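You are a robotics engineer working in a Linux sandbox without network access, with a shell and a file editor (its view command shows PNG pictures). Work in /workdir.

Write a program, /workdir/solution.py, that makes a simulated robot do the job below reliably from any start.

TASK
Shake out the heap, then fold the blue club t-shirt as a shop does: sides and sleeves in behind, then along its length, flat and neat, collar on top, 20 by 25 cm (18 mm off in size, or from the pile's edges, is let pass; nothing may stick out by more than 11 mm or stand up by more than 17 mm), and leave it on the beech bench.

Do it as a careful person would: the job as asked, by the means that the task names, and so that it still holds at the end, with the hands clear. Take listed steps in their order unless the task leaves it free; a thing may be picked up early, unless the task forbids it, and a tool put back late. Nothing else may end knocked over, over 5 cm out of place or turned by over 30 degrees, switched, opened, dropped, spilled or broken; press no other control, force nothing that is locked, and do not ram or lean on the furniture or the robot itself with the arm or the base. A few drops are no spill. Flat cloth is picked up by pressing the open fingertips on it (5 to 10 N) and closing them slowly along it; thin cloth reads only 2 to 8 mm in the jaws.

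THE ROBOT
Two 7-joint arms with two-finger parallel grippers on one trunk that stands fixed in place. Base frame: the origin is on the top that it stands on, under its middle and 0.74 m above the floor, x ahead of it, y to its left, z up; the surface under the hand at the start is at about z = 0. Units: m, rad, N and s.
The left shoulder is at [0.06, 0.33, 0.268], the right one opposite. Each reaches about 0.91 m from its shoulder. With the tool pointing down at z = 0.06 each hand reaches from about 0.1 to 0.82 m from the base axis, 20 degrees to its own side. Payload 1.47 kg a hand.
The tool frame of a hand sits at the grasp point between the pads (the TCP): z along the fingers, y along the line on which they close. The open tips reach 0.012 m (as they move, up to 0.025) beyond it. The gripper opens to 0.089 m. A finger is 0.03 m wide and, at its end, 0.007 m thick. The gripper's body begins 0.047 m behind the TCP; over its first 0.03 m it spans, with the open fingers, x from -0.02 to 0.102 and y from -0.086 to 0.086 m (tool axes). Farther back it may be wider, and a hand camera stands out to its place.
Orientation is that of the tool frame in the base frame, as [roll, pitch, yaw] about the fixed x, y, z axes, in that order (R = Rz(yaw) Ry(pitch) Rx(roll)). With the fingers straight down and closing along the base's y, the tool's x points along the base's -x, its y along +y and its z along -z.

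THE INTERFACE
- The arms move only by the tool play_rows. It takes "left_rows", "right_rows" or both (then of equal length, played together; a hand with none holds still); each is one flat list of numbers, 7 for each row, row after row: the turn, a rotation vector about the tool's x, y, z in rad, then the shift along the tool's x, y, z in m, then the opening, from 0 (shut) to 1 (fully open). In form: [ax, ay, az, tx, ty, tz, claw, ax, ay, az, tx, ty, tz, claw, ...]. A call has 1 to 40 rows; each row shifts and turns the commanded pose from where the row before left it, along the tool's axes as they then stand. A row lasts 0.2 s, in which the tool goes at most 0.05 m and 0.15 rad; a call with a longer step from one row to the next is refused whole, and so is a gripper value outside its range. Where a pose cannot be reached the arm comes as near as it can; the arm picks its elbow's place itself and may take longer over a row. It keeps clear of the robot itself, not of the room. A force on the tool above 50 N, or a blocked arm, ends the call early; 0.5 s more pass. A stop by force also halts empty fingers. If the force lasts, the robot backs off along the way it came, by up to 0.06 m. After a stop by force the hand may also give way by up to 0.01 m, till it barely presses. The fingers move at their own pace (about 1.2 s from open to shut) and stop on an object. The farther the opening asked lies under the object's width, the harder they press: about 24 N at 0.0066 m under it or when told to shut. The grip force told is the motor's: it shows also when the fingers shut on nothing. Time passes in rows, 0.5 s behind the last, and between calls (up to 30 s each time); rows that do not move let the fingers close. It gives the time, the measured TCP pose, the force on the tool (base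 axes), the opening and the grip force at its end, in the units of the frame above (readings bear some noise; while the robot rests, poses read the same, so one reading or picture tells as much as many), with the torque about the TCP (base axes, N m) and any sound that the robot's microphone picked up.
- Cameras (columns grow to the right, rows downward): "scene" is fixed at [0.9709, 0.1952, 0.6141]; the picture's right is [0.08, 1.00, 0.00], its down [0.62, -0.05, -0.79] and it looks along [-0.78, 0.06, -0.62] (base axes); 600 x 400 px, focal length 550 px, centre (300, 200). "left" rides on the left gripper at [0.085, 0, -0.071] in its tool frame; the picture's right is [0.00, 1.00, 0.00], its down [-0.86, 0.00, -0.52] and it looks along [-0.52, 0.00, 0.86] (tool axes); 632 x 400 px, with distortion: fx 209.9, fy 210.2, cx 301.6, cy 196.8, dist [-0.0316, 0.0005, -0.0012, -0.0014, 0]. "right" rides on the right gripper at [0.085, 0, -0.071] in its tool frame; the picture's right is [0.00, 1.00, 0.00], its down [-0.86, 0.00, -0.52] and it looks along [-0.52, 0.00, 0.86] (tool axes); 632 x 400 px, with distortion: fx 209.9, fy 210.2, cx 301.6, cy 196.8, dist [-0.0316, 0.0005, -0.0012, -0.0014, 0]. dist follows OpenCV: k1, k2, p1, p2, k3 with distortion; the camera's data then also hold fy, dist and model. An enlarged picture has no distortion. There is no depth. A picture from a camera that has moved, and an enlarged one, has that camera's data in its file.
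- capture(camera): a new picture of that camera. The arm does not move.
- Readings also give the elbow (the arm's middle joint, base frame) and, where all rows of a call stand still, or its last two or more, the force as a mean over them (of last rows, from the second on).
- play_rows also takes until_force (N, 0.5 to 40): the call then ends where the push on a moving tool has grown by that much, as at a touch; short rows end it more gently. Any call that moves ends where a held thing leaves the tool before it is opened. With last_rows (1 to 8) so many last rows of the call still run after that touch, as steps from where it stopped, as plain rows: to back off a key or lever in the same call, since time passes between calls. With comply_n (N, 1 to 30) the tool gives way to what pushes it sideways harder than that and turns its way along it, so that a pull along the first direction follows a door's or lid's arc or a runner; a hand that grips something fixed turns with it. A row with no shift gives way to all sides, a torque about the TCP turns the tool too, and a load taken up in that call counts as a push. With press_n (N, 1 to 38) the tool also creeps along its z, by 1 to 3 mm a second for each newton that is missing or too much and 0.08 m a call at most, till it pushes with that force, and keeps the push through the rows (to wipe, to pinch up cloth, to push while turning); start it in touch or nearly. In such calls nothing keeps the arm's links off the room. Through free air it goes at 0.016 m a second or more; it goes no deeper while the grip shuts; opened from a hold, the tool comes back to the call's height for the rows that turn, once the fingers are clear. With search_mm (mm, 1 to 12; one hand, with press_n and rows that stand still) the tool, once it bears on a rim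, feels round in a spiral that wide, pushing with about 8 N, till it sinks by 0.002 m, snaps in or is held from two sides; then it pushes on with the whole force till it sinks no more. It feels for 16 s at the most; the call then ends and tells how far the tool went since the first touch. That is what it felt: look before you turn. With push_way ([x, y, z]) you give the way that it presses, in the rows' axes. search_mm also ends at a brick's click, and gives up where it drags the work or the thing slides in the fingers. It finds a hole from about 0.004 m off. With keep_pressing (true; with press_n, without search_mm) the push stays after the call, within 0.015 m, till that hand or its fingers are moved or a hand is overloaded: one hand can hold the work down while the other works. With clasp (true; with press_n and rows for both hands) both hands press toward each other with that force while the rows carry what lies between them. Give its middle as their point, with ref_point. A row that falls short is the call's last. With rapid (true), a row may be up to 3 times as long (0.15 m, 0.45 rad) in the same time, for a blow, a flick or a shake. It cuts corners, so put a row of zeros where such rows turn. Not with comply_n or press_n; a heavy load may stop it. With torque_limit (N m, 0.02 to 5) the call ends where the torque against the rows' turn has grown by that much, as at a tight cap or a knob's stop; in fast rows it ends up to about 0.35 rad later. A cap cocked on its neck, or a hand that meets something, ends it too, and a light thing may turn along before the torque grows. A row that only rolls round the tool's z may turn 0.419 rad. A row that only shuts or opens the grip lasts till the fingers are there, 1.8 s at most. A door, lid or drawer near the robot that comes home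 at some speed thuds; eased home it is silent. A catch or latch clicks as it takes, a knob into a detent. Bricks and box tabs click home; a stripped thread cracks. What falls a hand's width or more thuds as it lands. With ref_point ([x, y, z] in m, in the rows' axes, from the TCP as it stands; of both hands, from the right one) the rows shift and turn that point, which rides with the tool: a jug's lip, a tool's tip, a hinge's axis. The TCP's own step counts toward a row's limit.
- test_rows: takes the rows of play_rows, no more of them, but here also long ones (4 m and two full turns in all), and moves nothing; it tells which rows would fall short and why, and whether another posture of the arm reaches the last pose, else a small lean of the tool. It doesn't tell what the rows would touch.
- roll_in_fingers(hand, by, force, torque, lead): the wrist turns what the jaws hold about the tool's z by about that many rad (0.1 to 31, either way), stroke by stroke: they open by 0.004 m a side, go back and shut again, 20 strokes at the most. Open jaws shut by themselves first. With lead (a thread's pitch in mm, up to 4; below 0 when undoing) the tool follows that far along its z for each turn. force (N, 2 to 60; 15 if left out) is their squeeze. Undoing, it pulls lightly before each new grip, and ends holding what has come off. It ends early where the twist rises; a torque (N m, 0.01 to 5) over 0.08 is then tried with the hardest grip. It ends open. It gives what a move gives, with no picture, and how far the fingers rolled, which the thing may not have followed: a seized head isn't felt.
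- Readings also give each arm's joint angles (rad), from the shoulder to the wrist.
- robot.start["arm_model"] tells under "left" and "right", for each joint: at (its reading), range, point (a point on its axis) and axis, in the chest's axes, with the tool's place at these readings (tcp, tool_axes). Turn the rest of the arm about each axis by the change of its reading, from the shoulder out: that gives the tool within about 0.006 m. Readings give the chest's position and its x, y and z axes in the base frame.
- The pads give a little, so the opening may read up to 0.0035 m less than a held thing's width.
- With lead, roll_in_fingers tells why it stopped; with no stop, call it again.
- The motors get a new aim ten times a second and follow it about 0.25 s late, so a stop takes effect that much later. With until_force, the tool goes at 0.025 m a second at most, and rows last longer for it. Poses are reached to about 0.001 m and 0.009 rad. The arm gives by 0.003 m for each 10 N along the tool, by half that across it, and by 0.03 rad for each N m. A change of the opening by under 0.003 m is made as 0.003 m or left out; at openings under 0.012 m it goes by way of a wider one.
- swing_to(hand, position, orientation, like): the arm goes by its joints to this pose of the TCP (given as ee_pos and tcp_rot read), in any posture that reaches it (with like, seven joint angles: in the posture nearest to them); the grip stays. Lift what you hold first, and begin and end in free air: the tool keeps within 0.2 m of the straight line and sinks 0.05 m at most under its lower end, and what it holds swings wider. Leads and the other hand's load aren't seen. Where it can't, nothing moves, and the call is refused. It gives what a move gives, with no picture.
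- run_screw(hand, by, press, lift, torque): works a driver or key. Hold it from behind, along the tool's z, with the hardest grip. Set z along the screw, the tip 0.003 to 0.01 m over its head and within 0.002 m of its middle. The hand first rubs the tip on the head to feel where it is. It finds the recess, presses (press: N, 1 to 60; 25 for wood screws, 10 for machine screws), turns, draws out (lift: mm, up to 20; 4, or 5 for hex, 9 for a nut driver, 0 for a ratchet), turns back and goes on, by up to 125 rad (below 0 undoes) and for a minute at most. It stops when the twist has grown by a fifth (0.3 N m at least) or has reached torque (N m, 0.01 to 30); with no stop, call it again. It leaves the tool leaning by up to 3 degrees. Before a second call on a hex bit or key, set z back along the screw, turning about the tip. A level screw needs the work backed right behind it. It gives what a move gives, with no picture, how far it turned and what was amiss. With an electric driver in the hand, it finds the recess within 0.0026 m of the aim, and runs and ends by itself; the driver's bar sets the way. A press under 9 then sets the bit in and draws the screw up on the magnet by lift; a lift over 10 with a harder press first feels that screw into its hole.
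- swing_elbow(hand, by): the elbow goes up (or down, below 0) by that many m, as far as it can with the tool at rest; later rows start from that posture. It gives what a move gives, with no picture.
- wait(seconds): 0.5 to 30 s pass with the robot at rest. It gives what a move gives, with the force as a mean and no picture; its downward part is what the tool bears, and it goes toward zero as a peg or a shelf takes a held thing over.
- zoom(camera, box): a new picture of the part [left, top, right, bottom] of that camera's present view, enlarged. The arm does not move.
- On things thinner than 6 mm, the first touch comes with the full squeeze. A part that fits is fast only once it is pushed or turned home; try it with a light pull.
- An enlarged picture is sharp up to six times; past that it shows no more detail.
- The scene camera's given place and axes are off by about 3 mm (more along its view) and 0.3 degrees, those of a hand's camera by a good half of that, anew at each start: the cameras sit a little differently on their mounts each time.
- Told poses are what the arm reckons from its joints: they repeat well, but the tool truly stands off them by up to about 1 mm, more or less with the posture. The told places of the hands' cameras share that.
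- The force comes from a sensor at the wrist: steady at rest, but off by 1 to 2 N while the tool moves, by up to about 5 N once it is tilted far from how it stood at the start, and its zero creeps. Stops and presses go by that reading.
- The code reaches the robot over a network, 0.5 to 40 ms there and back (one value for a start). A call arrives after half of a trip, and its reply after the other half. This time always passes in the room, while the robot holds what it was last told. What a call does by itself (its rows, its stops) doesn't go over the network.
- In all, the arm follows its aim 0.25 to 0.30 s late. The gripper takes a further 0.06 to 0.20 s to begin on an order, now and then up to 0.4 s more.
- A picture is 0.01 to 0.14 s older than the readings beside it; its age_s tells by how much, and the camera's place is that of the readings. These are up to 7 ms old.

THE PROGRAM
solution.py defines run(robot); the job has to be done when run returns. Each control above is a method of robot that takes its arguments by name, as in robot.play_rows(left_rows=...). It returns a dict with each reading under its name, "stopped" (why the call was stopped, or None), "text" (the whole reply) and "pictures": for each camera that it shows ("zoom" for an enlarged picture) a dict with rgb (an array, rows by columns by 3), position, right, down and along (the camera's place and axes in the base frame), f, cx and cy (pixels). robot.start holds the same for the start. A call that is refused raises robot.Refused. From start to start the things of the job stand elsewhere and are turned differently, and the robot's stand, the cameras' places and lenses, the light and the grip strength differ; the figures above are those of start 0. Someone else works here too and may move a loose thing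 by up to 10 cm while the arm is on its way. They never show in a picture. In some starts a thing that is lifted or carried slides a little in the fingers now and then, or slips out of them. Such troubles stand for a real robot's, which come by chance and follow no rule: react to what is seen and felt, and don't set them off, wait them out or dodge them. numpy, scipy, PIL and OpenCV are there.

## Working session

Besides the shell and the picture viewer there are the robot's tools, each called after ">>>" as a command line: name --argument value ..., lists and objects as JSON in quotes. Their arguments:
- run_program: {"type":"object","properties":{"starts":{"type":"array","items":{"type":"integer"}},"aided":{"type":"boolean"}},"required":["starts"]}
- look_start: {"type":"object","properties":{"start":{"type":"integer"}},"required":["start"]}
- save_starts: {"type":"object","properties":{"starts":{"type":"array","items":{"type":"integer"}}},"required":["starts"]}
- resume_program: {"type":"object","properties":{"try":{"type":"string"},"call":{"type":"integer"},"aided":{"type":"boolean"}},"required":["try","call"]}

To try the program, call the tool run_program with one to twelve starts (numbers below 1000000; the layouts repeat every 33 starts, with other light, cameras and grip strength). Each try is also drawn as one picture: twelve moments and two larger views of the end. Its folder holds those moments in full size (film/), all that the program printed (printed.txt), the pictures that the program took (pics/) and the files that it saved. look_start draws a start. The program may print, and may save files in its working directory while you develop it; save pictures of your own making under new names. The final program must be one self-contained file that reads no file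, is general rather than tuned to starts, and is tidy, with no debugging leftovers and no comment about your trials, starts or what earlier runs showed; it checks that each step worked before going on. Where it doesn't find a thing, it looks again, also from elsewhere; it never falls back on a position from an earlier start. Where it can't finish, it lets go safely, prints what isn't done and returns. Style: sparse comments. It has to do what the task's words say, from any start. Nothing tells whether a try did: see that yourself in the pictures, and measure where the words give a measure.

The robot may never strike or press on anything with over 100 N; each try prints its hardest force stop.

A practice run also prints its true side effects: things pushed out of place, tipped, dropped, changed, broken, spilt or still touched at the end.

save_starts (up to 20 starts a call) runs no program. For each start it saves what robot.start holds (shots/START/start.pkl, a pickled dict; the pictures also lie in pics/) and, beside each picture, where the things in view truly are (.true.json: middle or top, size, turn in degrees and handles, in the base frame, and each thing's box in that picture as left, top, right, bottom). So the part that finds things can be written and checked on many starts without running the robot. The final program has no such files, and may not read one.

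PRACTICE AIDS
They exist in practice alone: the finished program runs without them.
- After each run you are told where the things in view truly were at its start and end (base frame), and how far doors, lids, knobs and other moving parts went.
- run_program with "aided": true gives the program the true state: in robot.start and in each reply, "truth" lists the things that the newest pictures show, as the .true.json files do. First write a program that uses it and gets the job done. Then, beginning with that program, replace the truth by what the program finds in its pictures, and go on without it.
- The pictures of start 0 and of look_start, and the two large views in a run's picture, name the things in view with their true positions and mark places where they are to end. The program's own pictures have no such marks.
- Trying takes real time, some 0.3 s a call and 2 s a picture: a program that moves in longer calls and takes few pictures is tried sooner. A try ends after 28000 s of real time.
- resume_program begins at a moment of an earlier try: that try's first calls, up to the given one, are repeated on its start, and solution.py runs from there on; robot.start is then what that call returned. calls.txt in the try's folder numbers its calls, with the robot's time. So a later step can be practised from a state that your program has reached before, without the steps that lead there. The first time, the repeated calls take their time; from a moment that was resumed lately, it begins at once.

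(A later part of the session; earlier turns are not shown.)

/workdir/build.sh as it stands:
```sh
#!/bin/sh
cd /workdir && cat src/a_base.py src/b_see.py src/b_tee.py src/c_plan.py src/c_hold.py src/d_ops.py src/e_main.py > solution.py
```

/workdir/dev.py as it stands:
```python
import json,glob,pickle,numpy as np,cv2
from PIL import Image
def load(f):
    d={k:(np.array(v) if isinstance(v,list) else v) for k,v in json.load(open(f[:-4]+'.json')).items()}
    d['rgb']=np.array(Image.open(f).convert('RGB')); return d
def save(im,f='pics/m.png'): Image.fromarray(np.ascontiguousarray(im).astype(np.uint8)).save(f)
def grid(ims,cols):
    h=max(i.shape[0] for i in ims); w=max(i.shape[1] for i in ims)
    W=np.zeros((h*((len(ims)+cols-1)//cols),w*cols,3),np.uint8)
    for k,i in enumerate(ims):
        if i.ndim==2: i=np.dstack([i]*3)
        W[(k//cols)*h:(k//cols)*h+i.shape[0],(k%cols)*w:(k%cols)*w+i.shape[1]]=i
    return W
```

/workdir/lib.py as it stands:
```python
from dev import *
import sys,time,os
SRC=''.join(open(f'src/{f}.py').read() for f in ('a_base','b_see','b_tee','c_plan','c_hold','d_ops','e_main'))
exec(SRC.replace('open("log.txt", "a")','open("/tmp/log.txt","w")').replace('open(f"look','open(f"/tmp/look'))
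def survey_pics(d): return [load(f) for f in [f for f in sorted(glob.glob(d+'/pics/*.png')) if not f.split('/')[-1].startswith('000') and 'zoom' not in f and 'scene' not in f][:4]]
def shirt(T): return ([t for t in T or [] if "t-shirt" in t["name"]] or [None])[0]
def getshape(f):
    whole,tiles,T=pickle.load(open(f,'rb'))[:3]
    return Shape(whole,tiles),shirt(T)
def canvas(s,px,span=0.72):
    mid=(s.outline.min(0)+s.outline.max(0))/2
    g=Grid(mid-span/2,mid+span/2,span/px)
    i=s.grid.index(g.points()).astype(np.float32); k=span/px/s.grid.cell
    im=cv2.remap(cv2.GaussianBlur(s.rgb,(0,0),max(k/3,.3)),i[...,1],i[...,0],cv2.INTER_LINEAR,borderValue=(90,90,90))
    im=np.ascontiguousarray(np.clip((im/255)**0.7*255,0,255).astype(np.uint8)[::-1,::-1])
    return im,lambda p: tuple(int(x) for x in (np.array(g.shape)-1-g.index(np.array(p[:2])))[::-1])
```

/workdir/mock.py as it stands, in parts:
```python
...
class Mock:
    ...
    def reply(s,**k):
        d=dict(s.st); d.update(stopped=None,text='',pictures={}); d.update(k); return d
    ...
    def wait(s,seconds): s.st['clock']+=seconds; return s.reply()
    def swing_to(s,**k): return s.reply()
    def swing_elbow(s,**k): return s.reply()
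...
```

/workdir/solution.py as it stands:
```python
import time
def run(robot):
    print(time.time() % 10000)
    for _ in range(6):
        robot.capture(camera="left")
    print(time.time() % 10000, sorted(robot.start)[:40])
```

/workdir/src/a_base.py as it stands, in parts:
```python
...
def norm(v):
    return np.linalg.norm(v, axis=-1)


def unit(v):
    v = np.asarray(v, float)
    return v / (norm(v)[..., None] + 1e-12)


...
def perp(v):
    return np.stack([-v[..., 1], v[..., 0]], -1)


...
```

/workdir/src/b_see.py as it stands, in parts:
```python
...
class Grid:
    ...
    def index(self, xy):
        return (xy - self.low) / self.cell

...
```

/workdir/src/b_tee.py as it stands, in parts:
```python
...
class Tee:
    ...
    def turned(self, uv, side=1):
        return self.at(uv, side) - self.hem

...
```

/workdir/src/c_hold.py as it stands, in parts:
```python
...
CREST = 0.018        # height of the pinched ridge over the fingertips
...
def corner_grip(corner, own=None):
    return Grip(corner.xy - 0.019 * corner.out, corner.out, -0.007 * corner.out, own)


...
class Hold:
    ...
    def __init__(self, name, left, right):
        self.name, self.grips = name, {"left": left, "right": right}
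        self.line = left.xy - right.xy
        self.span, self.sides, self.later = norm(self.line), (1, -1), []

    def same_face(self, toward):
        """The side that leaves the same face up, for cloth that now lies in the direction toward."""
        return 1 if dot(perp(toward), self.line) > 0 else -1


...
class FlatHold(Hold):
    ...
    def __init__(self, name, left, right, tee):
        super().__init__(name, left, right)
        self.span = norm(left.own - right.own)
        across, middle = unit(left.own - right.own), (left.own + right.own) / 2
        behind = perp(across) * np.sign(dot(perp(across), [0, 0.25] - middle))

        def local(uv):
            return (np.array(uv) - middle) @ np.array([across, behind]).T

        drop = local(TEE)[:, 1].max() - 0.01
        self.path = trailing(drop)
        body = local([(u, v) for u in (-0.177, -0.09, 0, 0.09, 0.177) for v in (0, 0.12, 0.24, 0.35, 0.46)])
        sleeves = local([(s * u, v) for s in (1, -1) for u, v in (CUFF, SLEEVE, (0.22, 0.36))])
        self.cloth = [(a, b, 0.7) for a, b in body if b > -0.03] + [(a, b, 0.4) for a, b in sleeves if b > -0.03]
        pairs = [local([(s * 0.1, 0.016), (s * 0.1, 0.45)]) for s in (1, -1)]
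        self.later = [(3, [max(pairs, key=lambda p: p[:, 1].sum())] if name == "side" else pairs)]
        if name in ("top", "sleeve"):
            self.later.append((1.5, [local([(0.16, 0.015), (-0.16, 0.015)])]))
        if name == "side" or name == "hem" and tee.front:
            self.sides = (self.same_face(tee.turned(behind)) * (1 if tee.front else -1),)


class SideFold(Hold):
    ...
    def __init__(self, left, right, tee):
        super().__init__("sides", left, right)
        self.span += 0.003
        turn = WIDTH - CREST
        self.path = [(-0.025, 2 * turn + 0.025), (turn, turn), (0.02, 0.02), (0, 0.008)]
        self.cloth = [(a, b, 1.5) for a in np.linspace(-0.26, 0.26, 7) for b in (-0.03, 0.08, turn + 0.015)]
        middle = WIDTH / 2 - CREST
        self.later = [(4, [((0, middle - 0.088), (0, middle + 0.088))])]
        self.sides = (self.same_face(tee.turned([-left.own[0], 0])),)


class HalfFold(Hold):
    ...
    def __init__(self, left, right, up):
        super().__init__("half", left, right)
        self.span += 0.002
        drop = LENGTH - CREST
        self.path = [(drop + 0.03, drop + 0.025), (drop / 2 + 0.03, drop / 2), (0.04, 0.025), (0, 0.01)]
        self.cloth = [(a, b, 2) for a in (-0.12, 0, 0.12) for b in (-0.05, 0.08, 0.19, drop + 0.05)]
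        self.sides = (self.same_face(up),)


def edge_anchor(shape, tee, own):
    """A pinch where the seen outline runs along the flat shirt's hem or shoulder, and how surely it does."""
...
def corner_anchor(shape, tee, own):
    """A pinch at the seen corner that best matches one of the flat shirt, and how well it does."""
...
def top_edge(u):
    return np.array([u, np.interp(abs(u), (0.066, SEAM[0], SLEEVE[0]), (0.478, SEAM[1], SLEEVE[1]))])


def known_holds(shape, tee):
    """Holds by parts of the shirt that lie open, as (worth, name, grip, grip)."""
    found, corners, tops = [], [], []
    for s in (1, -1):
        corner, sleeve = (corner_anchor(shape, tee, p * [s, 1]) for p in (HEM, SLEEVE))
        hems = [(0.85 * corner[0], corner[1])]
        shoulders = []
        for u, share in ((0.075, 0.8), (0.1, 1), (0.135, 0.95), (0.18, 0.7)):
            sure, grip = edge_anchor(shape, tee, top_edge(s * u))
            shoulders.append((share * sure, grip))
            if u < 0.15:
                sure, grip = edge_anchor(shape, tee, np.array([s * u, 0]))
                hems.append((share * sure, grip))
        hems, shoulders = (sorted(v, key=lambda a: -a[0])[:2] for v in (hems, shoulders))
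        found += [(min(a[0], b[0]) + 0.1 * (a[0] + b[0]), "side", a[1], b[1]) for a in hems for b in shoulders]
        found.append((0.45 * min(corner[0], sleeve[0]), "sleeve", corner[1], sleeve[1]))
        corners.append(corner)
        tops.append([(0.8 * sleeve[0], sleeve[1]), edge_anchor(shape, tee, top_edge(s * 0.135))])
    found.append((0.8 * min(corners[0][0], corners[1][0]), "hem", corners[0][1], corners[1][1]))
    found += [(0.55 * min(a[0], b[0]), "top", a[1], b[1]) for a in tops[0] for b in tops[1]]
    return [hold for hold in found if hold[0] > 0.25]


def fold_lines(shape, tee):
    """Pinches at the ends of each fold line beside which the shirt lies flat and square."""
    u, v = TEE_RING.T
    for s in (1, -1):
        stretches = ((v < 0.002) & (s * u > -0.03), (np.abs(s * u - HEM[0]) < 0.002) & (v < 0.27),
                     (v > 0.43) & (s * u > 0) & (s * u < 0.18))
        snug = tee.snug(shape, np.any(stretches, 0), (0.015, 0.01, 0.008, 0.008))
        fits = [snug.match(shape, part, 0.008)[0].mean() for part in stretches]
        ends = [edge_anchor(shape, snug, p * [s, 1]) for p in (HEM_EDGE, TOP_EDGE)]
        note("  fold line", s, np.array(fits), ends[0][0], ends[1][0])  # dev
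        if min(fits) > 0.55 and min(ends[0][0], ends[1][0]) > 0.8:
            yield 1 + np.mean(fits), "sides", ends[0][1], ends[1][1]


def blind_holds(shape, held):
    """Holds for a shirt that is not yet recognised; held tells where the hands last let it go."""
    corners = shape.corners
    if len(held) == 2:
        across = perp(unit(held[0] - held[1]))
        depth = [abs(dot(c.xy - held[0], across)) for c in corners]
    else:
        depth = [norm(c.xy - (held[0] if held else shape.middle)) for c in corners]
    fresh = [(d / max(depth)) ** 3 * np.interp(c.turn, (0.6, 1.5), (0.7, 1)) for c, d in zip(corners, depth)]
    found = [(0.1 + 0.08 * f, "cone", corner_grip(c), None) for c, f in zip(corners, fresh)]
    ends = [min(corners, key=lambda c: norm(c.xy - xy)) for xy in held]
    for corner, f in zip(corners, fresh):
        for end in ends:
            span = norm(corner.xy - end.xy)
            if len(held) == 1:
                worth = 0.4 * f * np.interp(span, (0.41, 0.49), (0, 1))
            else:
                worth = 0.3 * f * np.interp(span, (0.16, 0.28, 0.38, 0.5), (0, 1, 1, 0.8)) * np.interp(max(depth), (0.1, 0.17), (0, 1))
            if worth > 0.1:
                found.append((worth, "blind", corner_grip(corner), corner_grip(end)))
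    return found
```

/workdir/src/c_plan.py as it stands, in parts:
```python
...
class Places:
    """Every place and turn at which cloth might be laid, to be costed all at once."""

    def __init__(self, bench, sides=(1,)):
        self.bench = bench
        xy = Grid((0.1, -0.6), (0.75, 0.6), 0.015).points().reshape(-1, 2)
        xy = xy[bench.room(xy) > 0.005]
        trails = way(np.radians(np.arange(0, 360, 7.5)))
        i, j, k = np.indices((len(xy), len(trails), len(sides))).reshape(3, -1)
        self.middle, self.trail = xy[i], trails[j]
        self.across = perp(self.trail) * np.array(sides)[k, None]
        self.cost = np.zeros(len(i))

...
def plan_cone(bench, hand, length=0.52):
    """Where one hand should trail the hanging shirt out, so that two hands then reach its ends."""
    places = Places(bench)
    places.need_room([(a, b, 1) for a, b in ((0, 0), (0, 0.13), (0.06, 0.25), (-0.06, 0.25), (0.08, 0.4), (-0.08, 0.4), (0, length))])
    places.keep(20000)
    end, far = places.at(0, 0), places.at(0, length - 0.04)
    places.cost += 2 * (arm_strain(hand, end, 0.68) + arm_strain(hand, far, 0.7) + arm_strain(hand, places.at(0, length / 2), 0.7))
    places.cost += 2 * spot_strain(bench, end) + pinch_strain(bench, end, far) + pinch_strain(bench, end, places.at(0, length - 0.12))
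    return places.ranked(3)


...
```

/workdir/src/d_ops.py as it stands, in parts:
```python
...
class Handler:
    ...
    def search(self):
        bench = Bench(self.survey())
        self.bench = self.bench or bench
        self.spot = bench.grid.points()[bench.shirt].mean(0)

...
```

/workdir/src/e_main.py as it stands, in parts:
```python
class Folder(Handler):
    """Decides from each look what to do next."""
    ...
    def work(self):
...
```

View /workdir/pics/m.png

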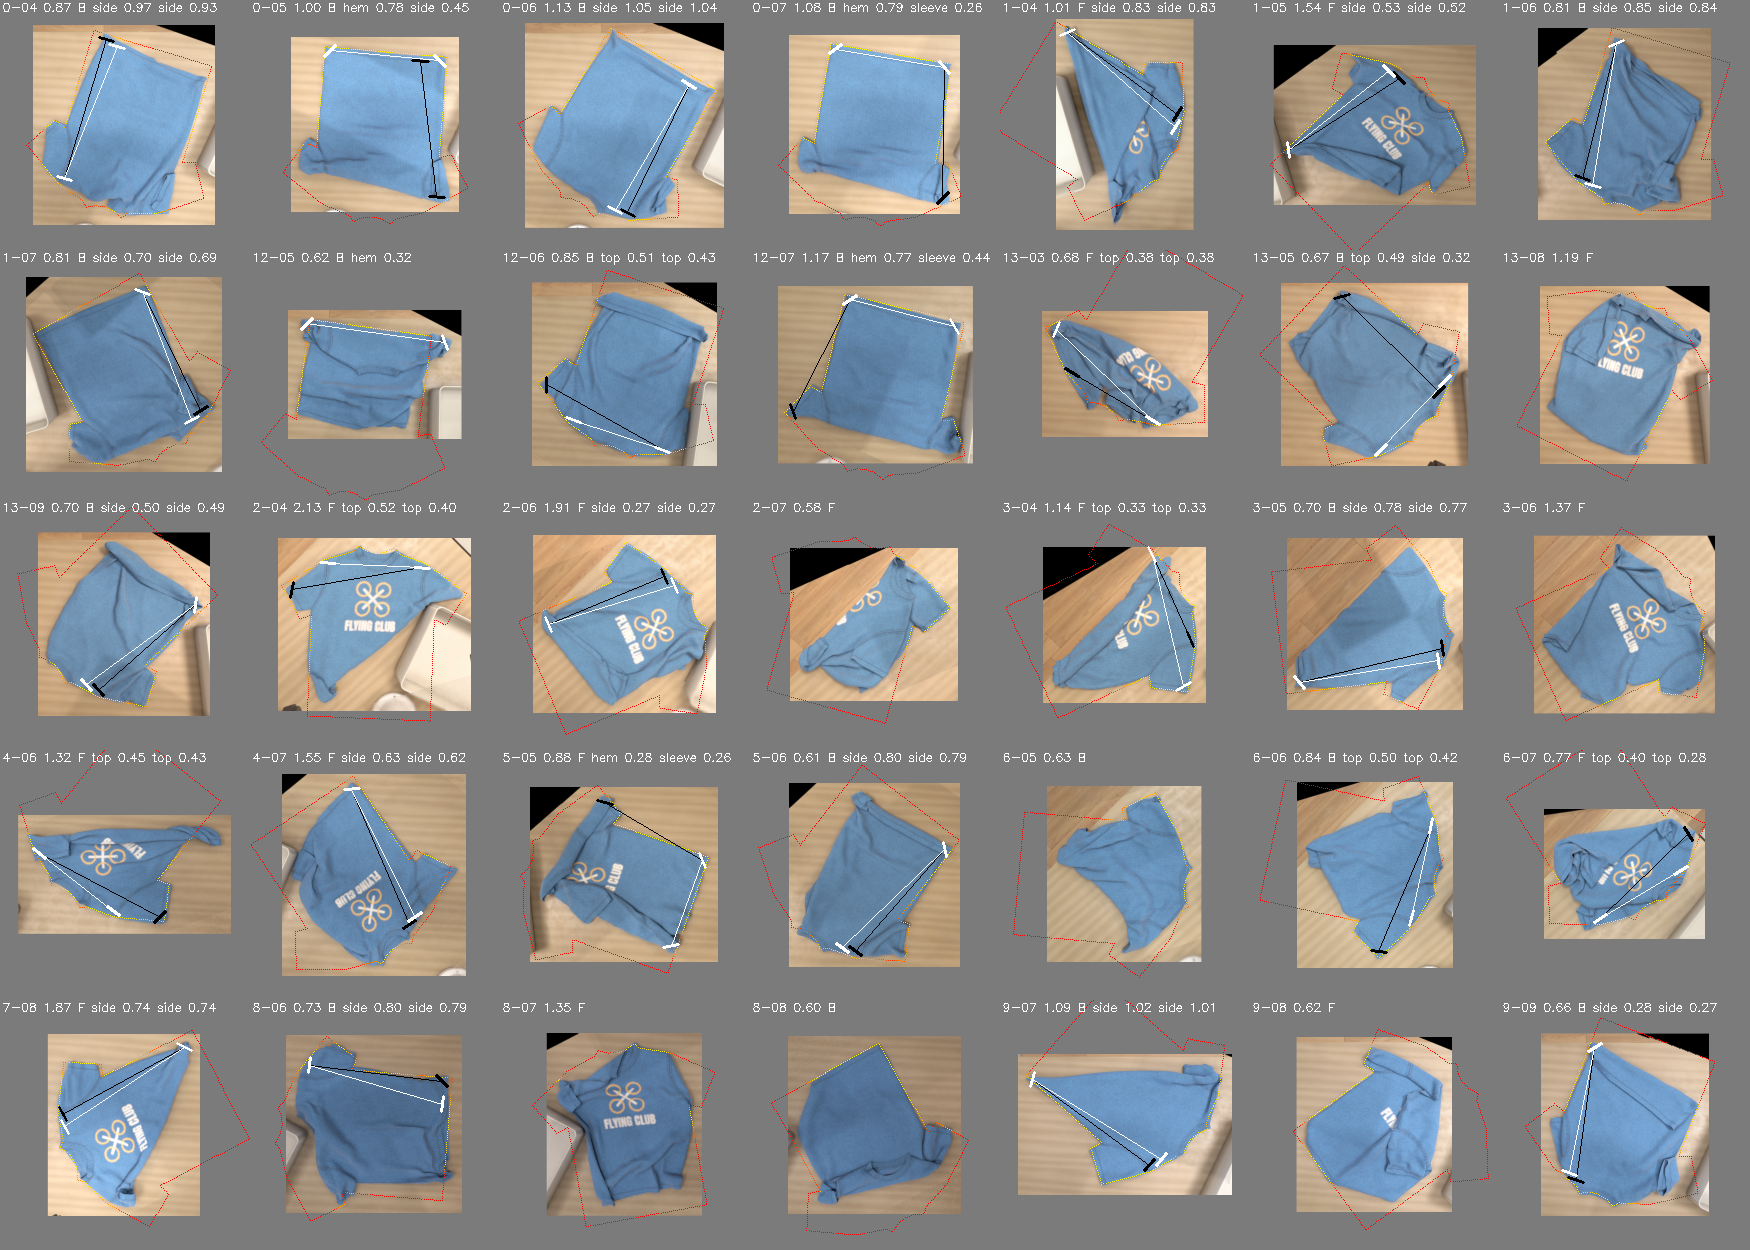

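```bash
cd /workdir && python3 - <<'E'
s=open('src/c_hold.py').read()
a=s.index("def known_holds"); b=s.index("def fold_lines")
s=s[:a]+'''def known_holds(shape, tee):
    """Holds by parts of the shirt that lie open, as (worth, name, grip, grip)."""
    def best(anchors, shares):
        return sorted(((share * sure, grip) for (sure, grip), share in zip(anchors, shares)), key=lambda a: -a[0])[:2]

    def pairs(name, worth, first, second):
        return [(worth * (min(a[0], b[0]) + 0.1 * (a[0] + b[0])), name, a[1], b[1]) for a in first for b in second]

    found, hems, tops = [], [], []
    for s in (1, -1):
        hem = [edge_anchor(shape, tee, np.array([s * u, 0])) for u in (0.075, 0.1, 0.125, 0.15)]
        top = [edge_anchor(shape, tee, top_edge(s * u)) for u in (0.075, 0.1, 0.135, 0.18)]
        hem.append(corner_anchor(shape, tee, HEM * [s, 1]))
        top.append(corner_anchor(shape, tee, SLEEVE * [s, 1]))
        found += pairs("side", 1, best(hem, (0.8, 1, 0.97, 0.9, 0.8)), best(top, (0.8, 1, 0.95, 0.7, 0.35)))
        hems.append(best(hem, (0.6, 0.7, 0.85, 1, 0.85)))
        tops.append(best(top, (0.8, 1, 0.9, 0.7, 0.7)))
    found += pairs("hem", 0.65, *hems) + pairs("top", 0.5, *tops)
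    return [hold for hold in found if hold[0] > 0.25]


'''+s[b:]
s=s.replace('''        if name in ("top", "sleeve"):
            self.later.append((1.5, [local([(0.16, 0.015), (-0.16, 0.015)])]))
        if name == "side" or name == "hem" and tee.front:
            self.sides = (self.same_face(tee.turned(behind)) * (1 if tee.front else -1),)
''','''        if name == "top":
            self.later.append((1, [local([(0.15, 0.016), (-0.15, 0.016)])]))
        side = self.same_face(tee.turned(behind)) * (-1 if name == "side" and not tee.front else 1)
        self.sides = {side: 0, -side: 0.25 if name == "side" else 0.15}
''')
s=s.replace("self.span, self.sides, self.later = norm(self.line), (1, -1), []","self.span, self.sides, self.later = norm(self.line), {1: 0, -1: 0}, []")
s=s.replace("self.sides = (self.same_face(tee.turned([-left.own[0], 0])),)","self.sides = {self.same_face(tee.turned([-left.own[0], 0])): 0}")
s=s.replace("self.sides = (self.same_face(up),)","self.sides = {self.same_face(up): 0}")
a=s.index("    ends = [min(corners")
s=s[:a]+'''    ends = [(min(corners, key=lambda c: norm(c.xy - xy)), 0.75) for xy in held]
    for (a, first), (b, second) in itertools.combinations([*zip(corners, fresh), *ends], 2):
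        span = norm(a.xy - b.xy)
        if len(held) == 1:
            worth = 0.55 * np.interp(span, (0.41, 0.49), (0, 1))
        else:
            worth = 0.4 * np.interp(span, (0.16, 0.28, 0.38, 0.5), (0, 1, 1, 0.8)) * np.interp(max(depth), (0.1, 0.17), (0, 1))
        again = len(held) == 2 and all(norm(np.array(held) - c.xy).min() < 0.07 for c in (a, b))
        if held and not again and worth * first * second > 0.1:
            found.append((worth * first * second, "blind", corner_grip(a), corner_grip(b)))
    return found
'''
open('src/c_hold.py','w').write(s)
s=open('src/c_plan.py').read()
s=s.replace('''    def __init__(self, bench, sides=(1,)):''','''    def __init__(self, bench, sides):''')
s=s.replace('''np.array(sides)[k, None]
        self.cost = np.zeros(len(i))''','''np.array(list(sides))[k, None]
        self.cost = np.array(list(sides.values()), float)[k]''')
s=s.replace("places = Places(bench)\n","places = Places(bench, {1: 0})\n")
open('src/c_plan.py','w').write(s)
s=open('mock.py').read()
s=s.replace("    def swing_to(s,**k): return s.reply()","""    def swing_to(s,hand,position,orientation,like):
        s.st[hand+'_ee_pos']=list(position); s.st[hand+'_tcp_rot']=list(orientation); s.st[hand+'_joint angles']=list(like); sg=1 if hand=='left' else -1
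        assert abs(like[6])<3.05
        s.yaw[hand]=np.arctan2(position[1]-.33*sg,position[0]-.06)+sg*like[6]; s.st['clock']+=2.5
        return s.reply()""")
open('mock.py','w').write(s)
E
cat > t_mock.py <<'E'
# follows each operation geometrically, to check the planner and the face logic
from lib import *
from mock import Mock
import random
LOGO=[(np.array([(-.07,.257),(.07,.257),(.07,.281),(-.07,.281)]),(235,235,240))]
def poly(r,uv): return r.o+np.asarray(uv)@r.M
def paint(r,xy):
    m=np.zeros((2000,2000,3),np.uint8); m[:]=(200,170,120)
    I=lambda p:((p+1)*1000).astype(np.int32)
    cv2.fillPoly(m,[I(poly(r,r.P))],(40,70,150))
    if r.pr and np.linalg.det(r.M)>0:
        for u in np.arange(-.07,.07,.007): cv2.line(m,I(poly(r,(u,.257))),I(poly(r,(u,.281))),(235,235,240),3)
        for u in (-.028,.028):
            for v in (-.028,.028): cv2.circle(m,I(poly(r,(u,.349+v))),20,(230,140,40),6)
    i=np.clip((xy+1)*1000,0,1999).astype(int)
    return m[i[...,1],i[...,0]]
def put(r,pl,pr,L,R,behind,inner):
    e=unit(pl-pr); n=perp(e)*np.sign(dot(perp(e),inner-pl))
    r.M=np.array([e,n]).T@np.array([unit(L-R),behind]); r.o=(L+R)/2-(pl+pr)/2@r.M
def go(run_,st,seed):
    rng=random.Random(seed); r=Mock(run_,st,paint); f=Folder(r); f.variant={'wipe':.03}; f.search(); B=f.bench; B.tub_moved=lambda p:False
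    r.P=np.array([way(a)*(.08+.03*(k%2)) for k,a in enumerate(np.arange(0,6.28,.628)+rng.random())]); r.M=np.eye(2); r.o=f.spot; r.pr=False
    frames=[]
    def frame(txt,pts):
        v=np.ascontiguousarray(np.dstack([B.solid*120,B.free*120,B.free*0]).astype(np.uint8)); P=lambda p: tuple(int(x) for x in B.grid.index(p)[::-1])
        cv2.fillPoly(v,[np.array([P(p) for p in poly(r,r.P)])],(90,130,255) if np.linalg.det(r.M)>0 else (40,60,160))
        for p,c in zip(pts,((255,255,255),(255,255,0),(255,255,255),(255,255,0))): cv2.circle(v,P(p),3,c,-1 if len(pts)<3 or p is pts[2] or p is pts[3] else 1)
        v=np.ascontiguousarray(v[::-1,::-1][20:215,50:310]); cv2.putText(v,txt,(2,12),0,.45,(255,255,255),1); frames.append(v)
    lc=f.lay_cone
    def lay_cone(hand,pts):
        lc(hand,pts); b=unit(pts[2][:2]-pts[-1][:2]); r.M=np.array([-perp(b),b]); r.o=pts[-1][:2]; r.P=np.array([(0,-.02),(.06,.25),(.06,.4),(0,.5),(-.06,.4),(-.06,.25)]); r.pr=False; frame(f'{st} cone',[pts[0][:2]])
    f.lay_cone=lay_cone; c=f.carry
    def carry(hold,places):
        if not c(hold,places): return False
        L,R=f.held; behind=perp(unit(L-R)); behind=behind*np.sign(dot(behind,f.spot-L)); G=hold.grips
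        own=[(g.xy-r.o)@np.linalg.inv(r.M) for g in G.values()]
        if hold.name=='blind':
            s=rng.choice((1,-1)); ends=[HEM*[s,1]+[-.01*s,.02],SLEEVE*[-s,1]+[.03*s,-.01]]; rng.shuffle(ends)
            put(r,*ends,L,R,behind,SLEEVE*[s,1]); r.P=np.array([HEM,ARMPIT,CUFF,SLEEVE,SEAM,(.066,.478),COLLAR,NECK,COLLAR*[-1,1],(-.066,.478),SEAM*[-1,1],SLEEVE*[-1,1]])*[s,1]; r.pr=True
        elif hold.name=='sides':
            put(r,*own,L-CREST*behind,R-CREST*behind,behind,np.array([0,.25])); r.P=np.c_[np.clip(TEE[:,0],-.1,.1),TEE[:,1]]
        elif hold.name=='half':
            put(r,*own,L-CREST*behind,R-CREST*behind,behind,np.array([0,.45])); v=own[0][1]; r.P=np.array([(-.1,v),(.1,v),(.1,2*v),(-.1,2*v)])
        else: put(r,*own,L,R,behind,np.array([0,.25])); r.P=TEE
        frame(f'{hold.name} {places[0][0]:.2f}',[G['left'].xy,G['right'].xy,L,R]); return True
    f.carry=carry
    t=time.time(); ok=f.work(); print(st,seed,ok,len(frames),r.st['clock'],round(time.time()-t),flush=True)
    return (frames+[frames[0]*0]*7)[:7]
ims=[]
for a in sys.argv[1:]:
    st,seed=map(int,a.split(':')); ims+=go(f'runs/008_start{st}',st,seed)
save(grid(ims,7))
E
python3 t_mock.py 0:0 0:1 12:2 1:3 2:0 2:1 3:2 6:5
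```

```text
0 0 True 5 144.89999999999998 16
0 1 True 5 145.7 16
12 2 True 5 145.1 16
1 3 True 5 147.49999999999997 18
2 0 True 5 144.3 16
2 1 True 6 175.79999999999998 21
3 2 True 5 144.1 16
6 5 True 5 144.5 16
```

```bash
cd /workdir && ls && wc -l src/* && cat build.sh
```

```text
__pycache__
build.sh
c1.py
dev.py
k1.py
lay.py
lib.py
mock.py
mont.py
old
pics
runs
shots
solution.py
src
start0
t_fit.py
t_fit2.py
t_looks.py
t_map.py
t_mock.py
t_mock5.py
t_opt.py
t_plan.py
t_rec.py
t_tub.py
  211 src/a_base.py
  269 src/b_see.py
   99 src/b_tee.py
  192 src/c_hold.py
  145 src/c_plan.py
  229 src/d_ops.py
   32 src/e1.py
   84 src/e2.py
   50 src/e3.py
   30 src/e4.py
  131 src/e5.py
  103 src/e_main.py
   37 src/kin.py
   90 src/lib0.py
   31 src/vis0.py
 1733 total
#!/bin/sh
cd /workdir && cat src/a_base.py src/b_see.py src/b_tee.py src/c_plan.py src/c_hold.py src/d_ops.py src/e_main.py > solution.py
```

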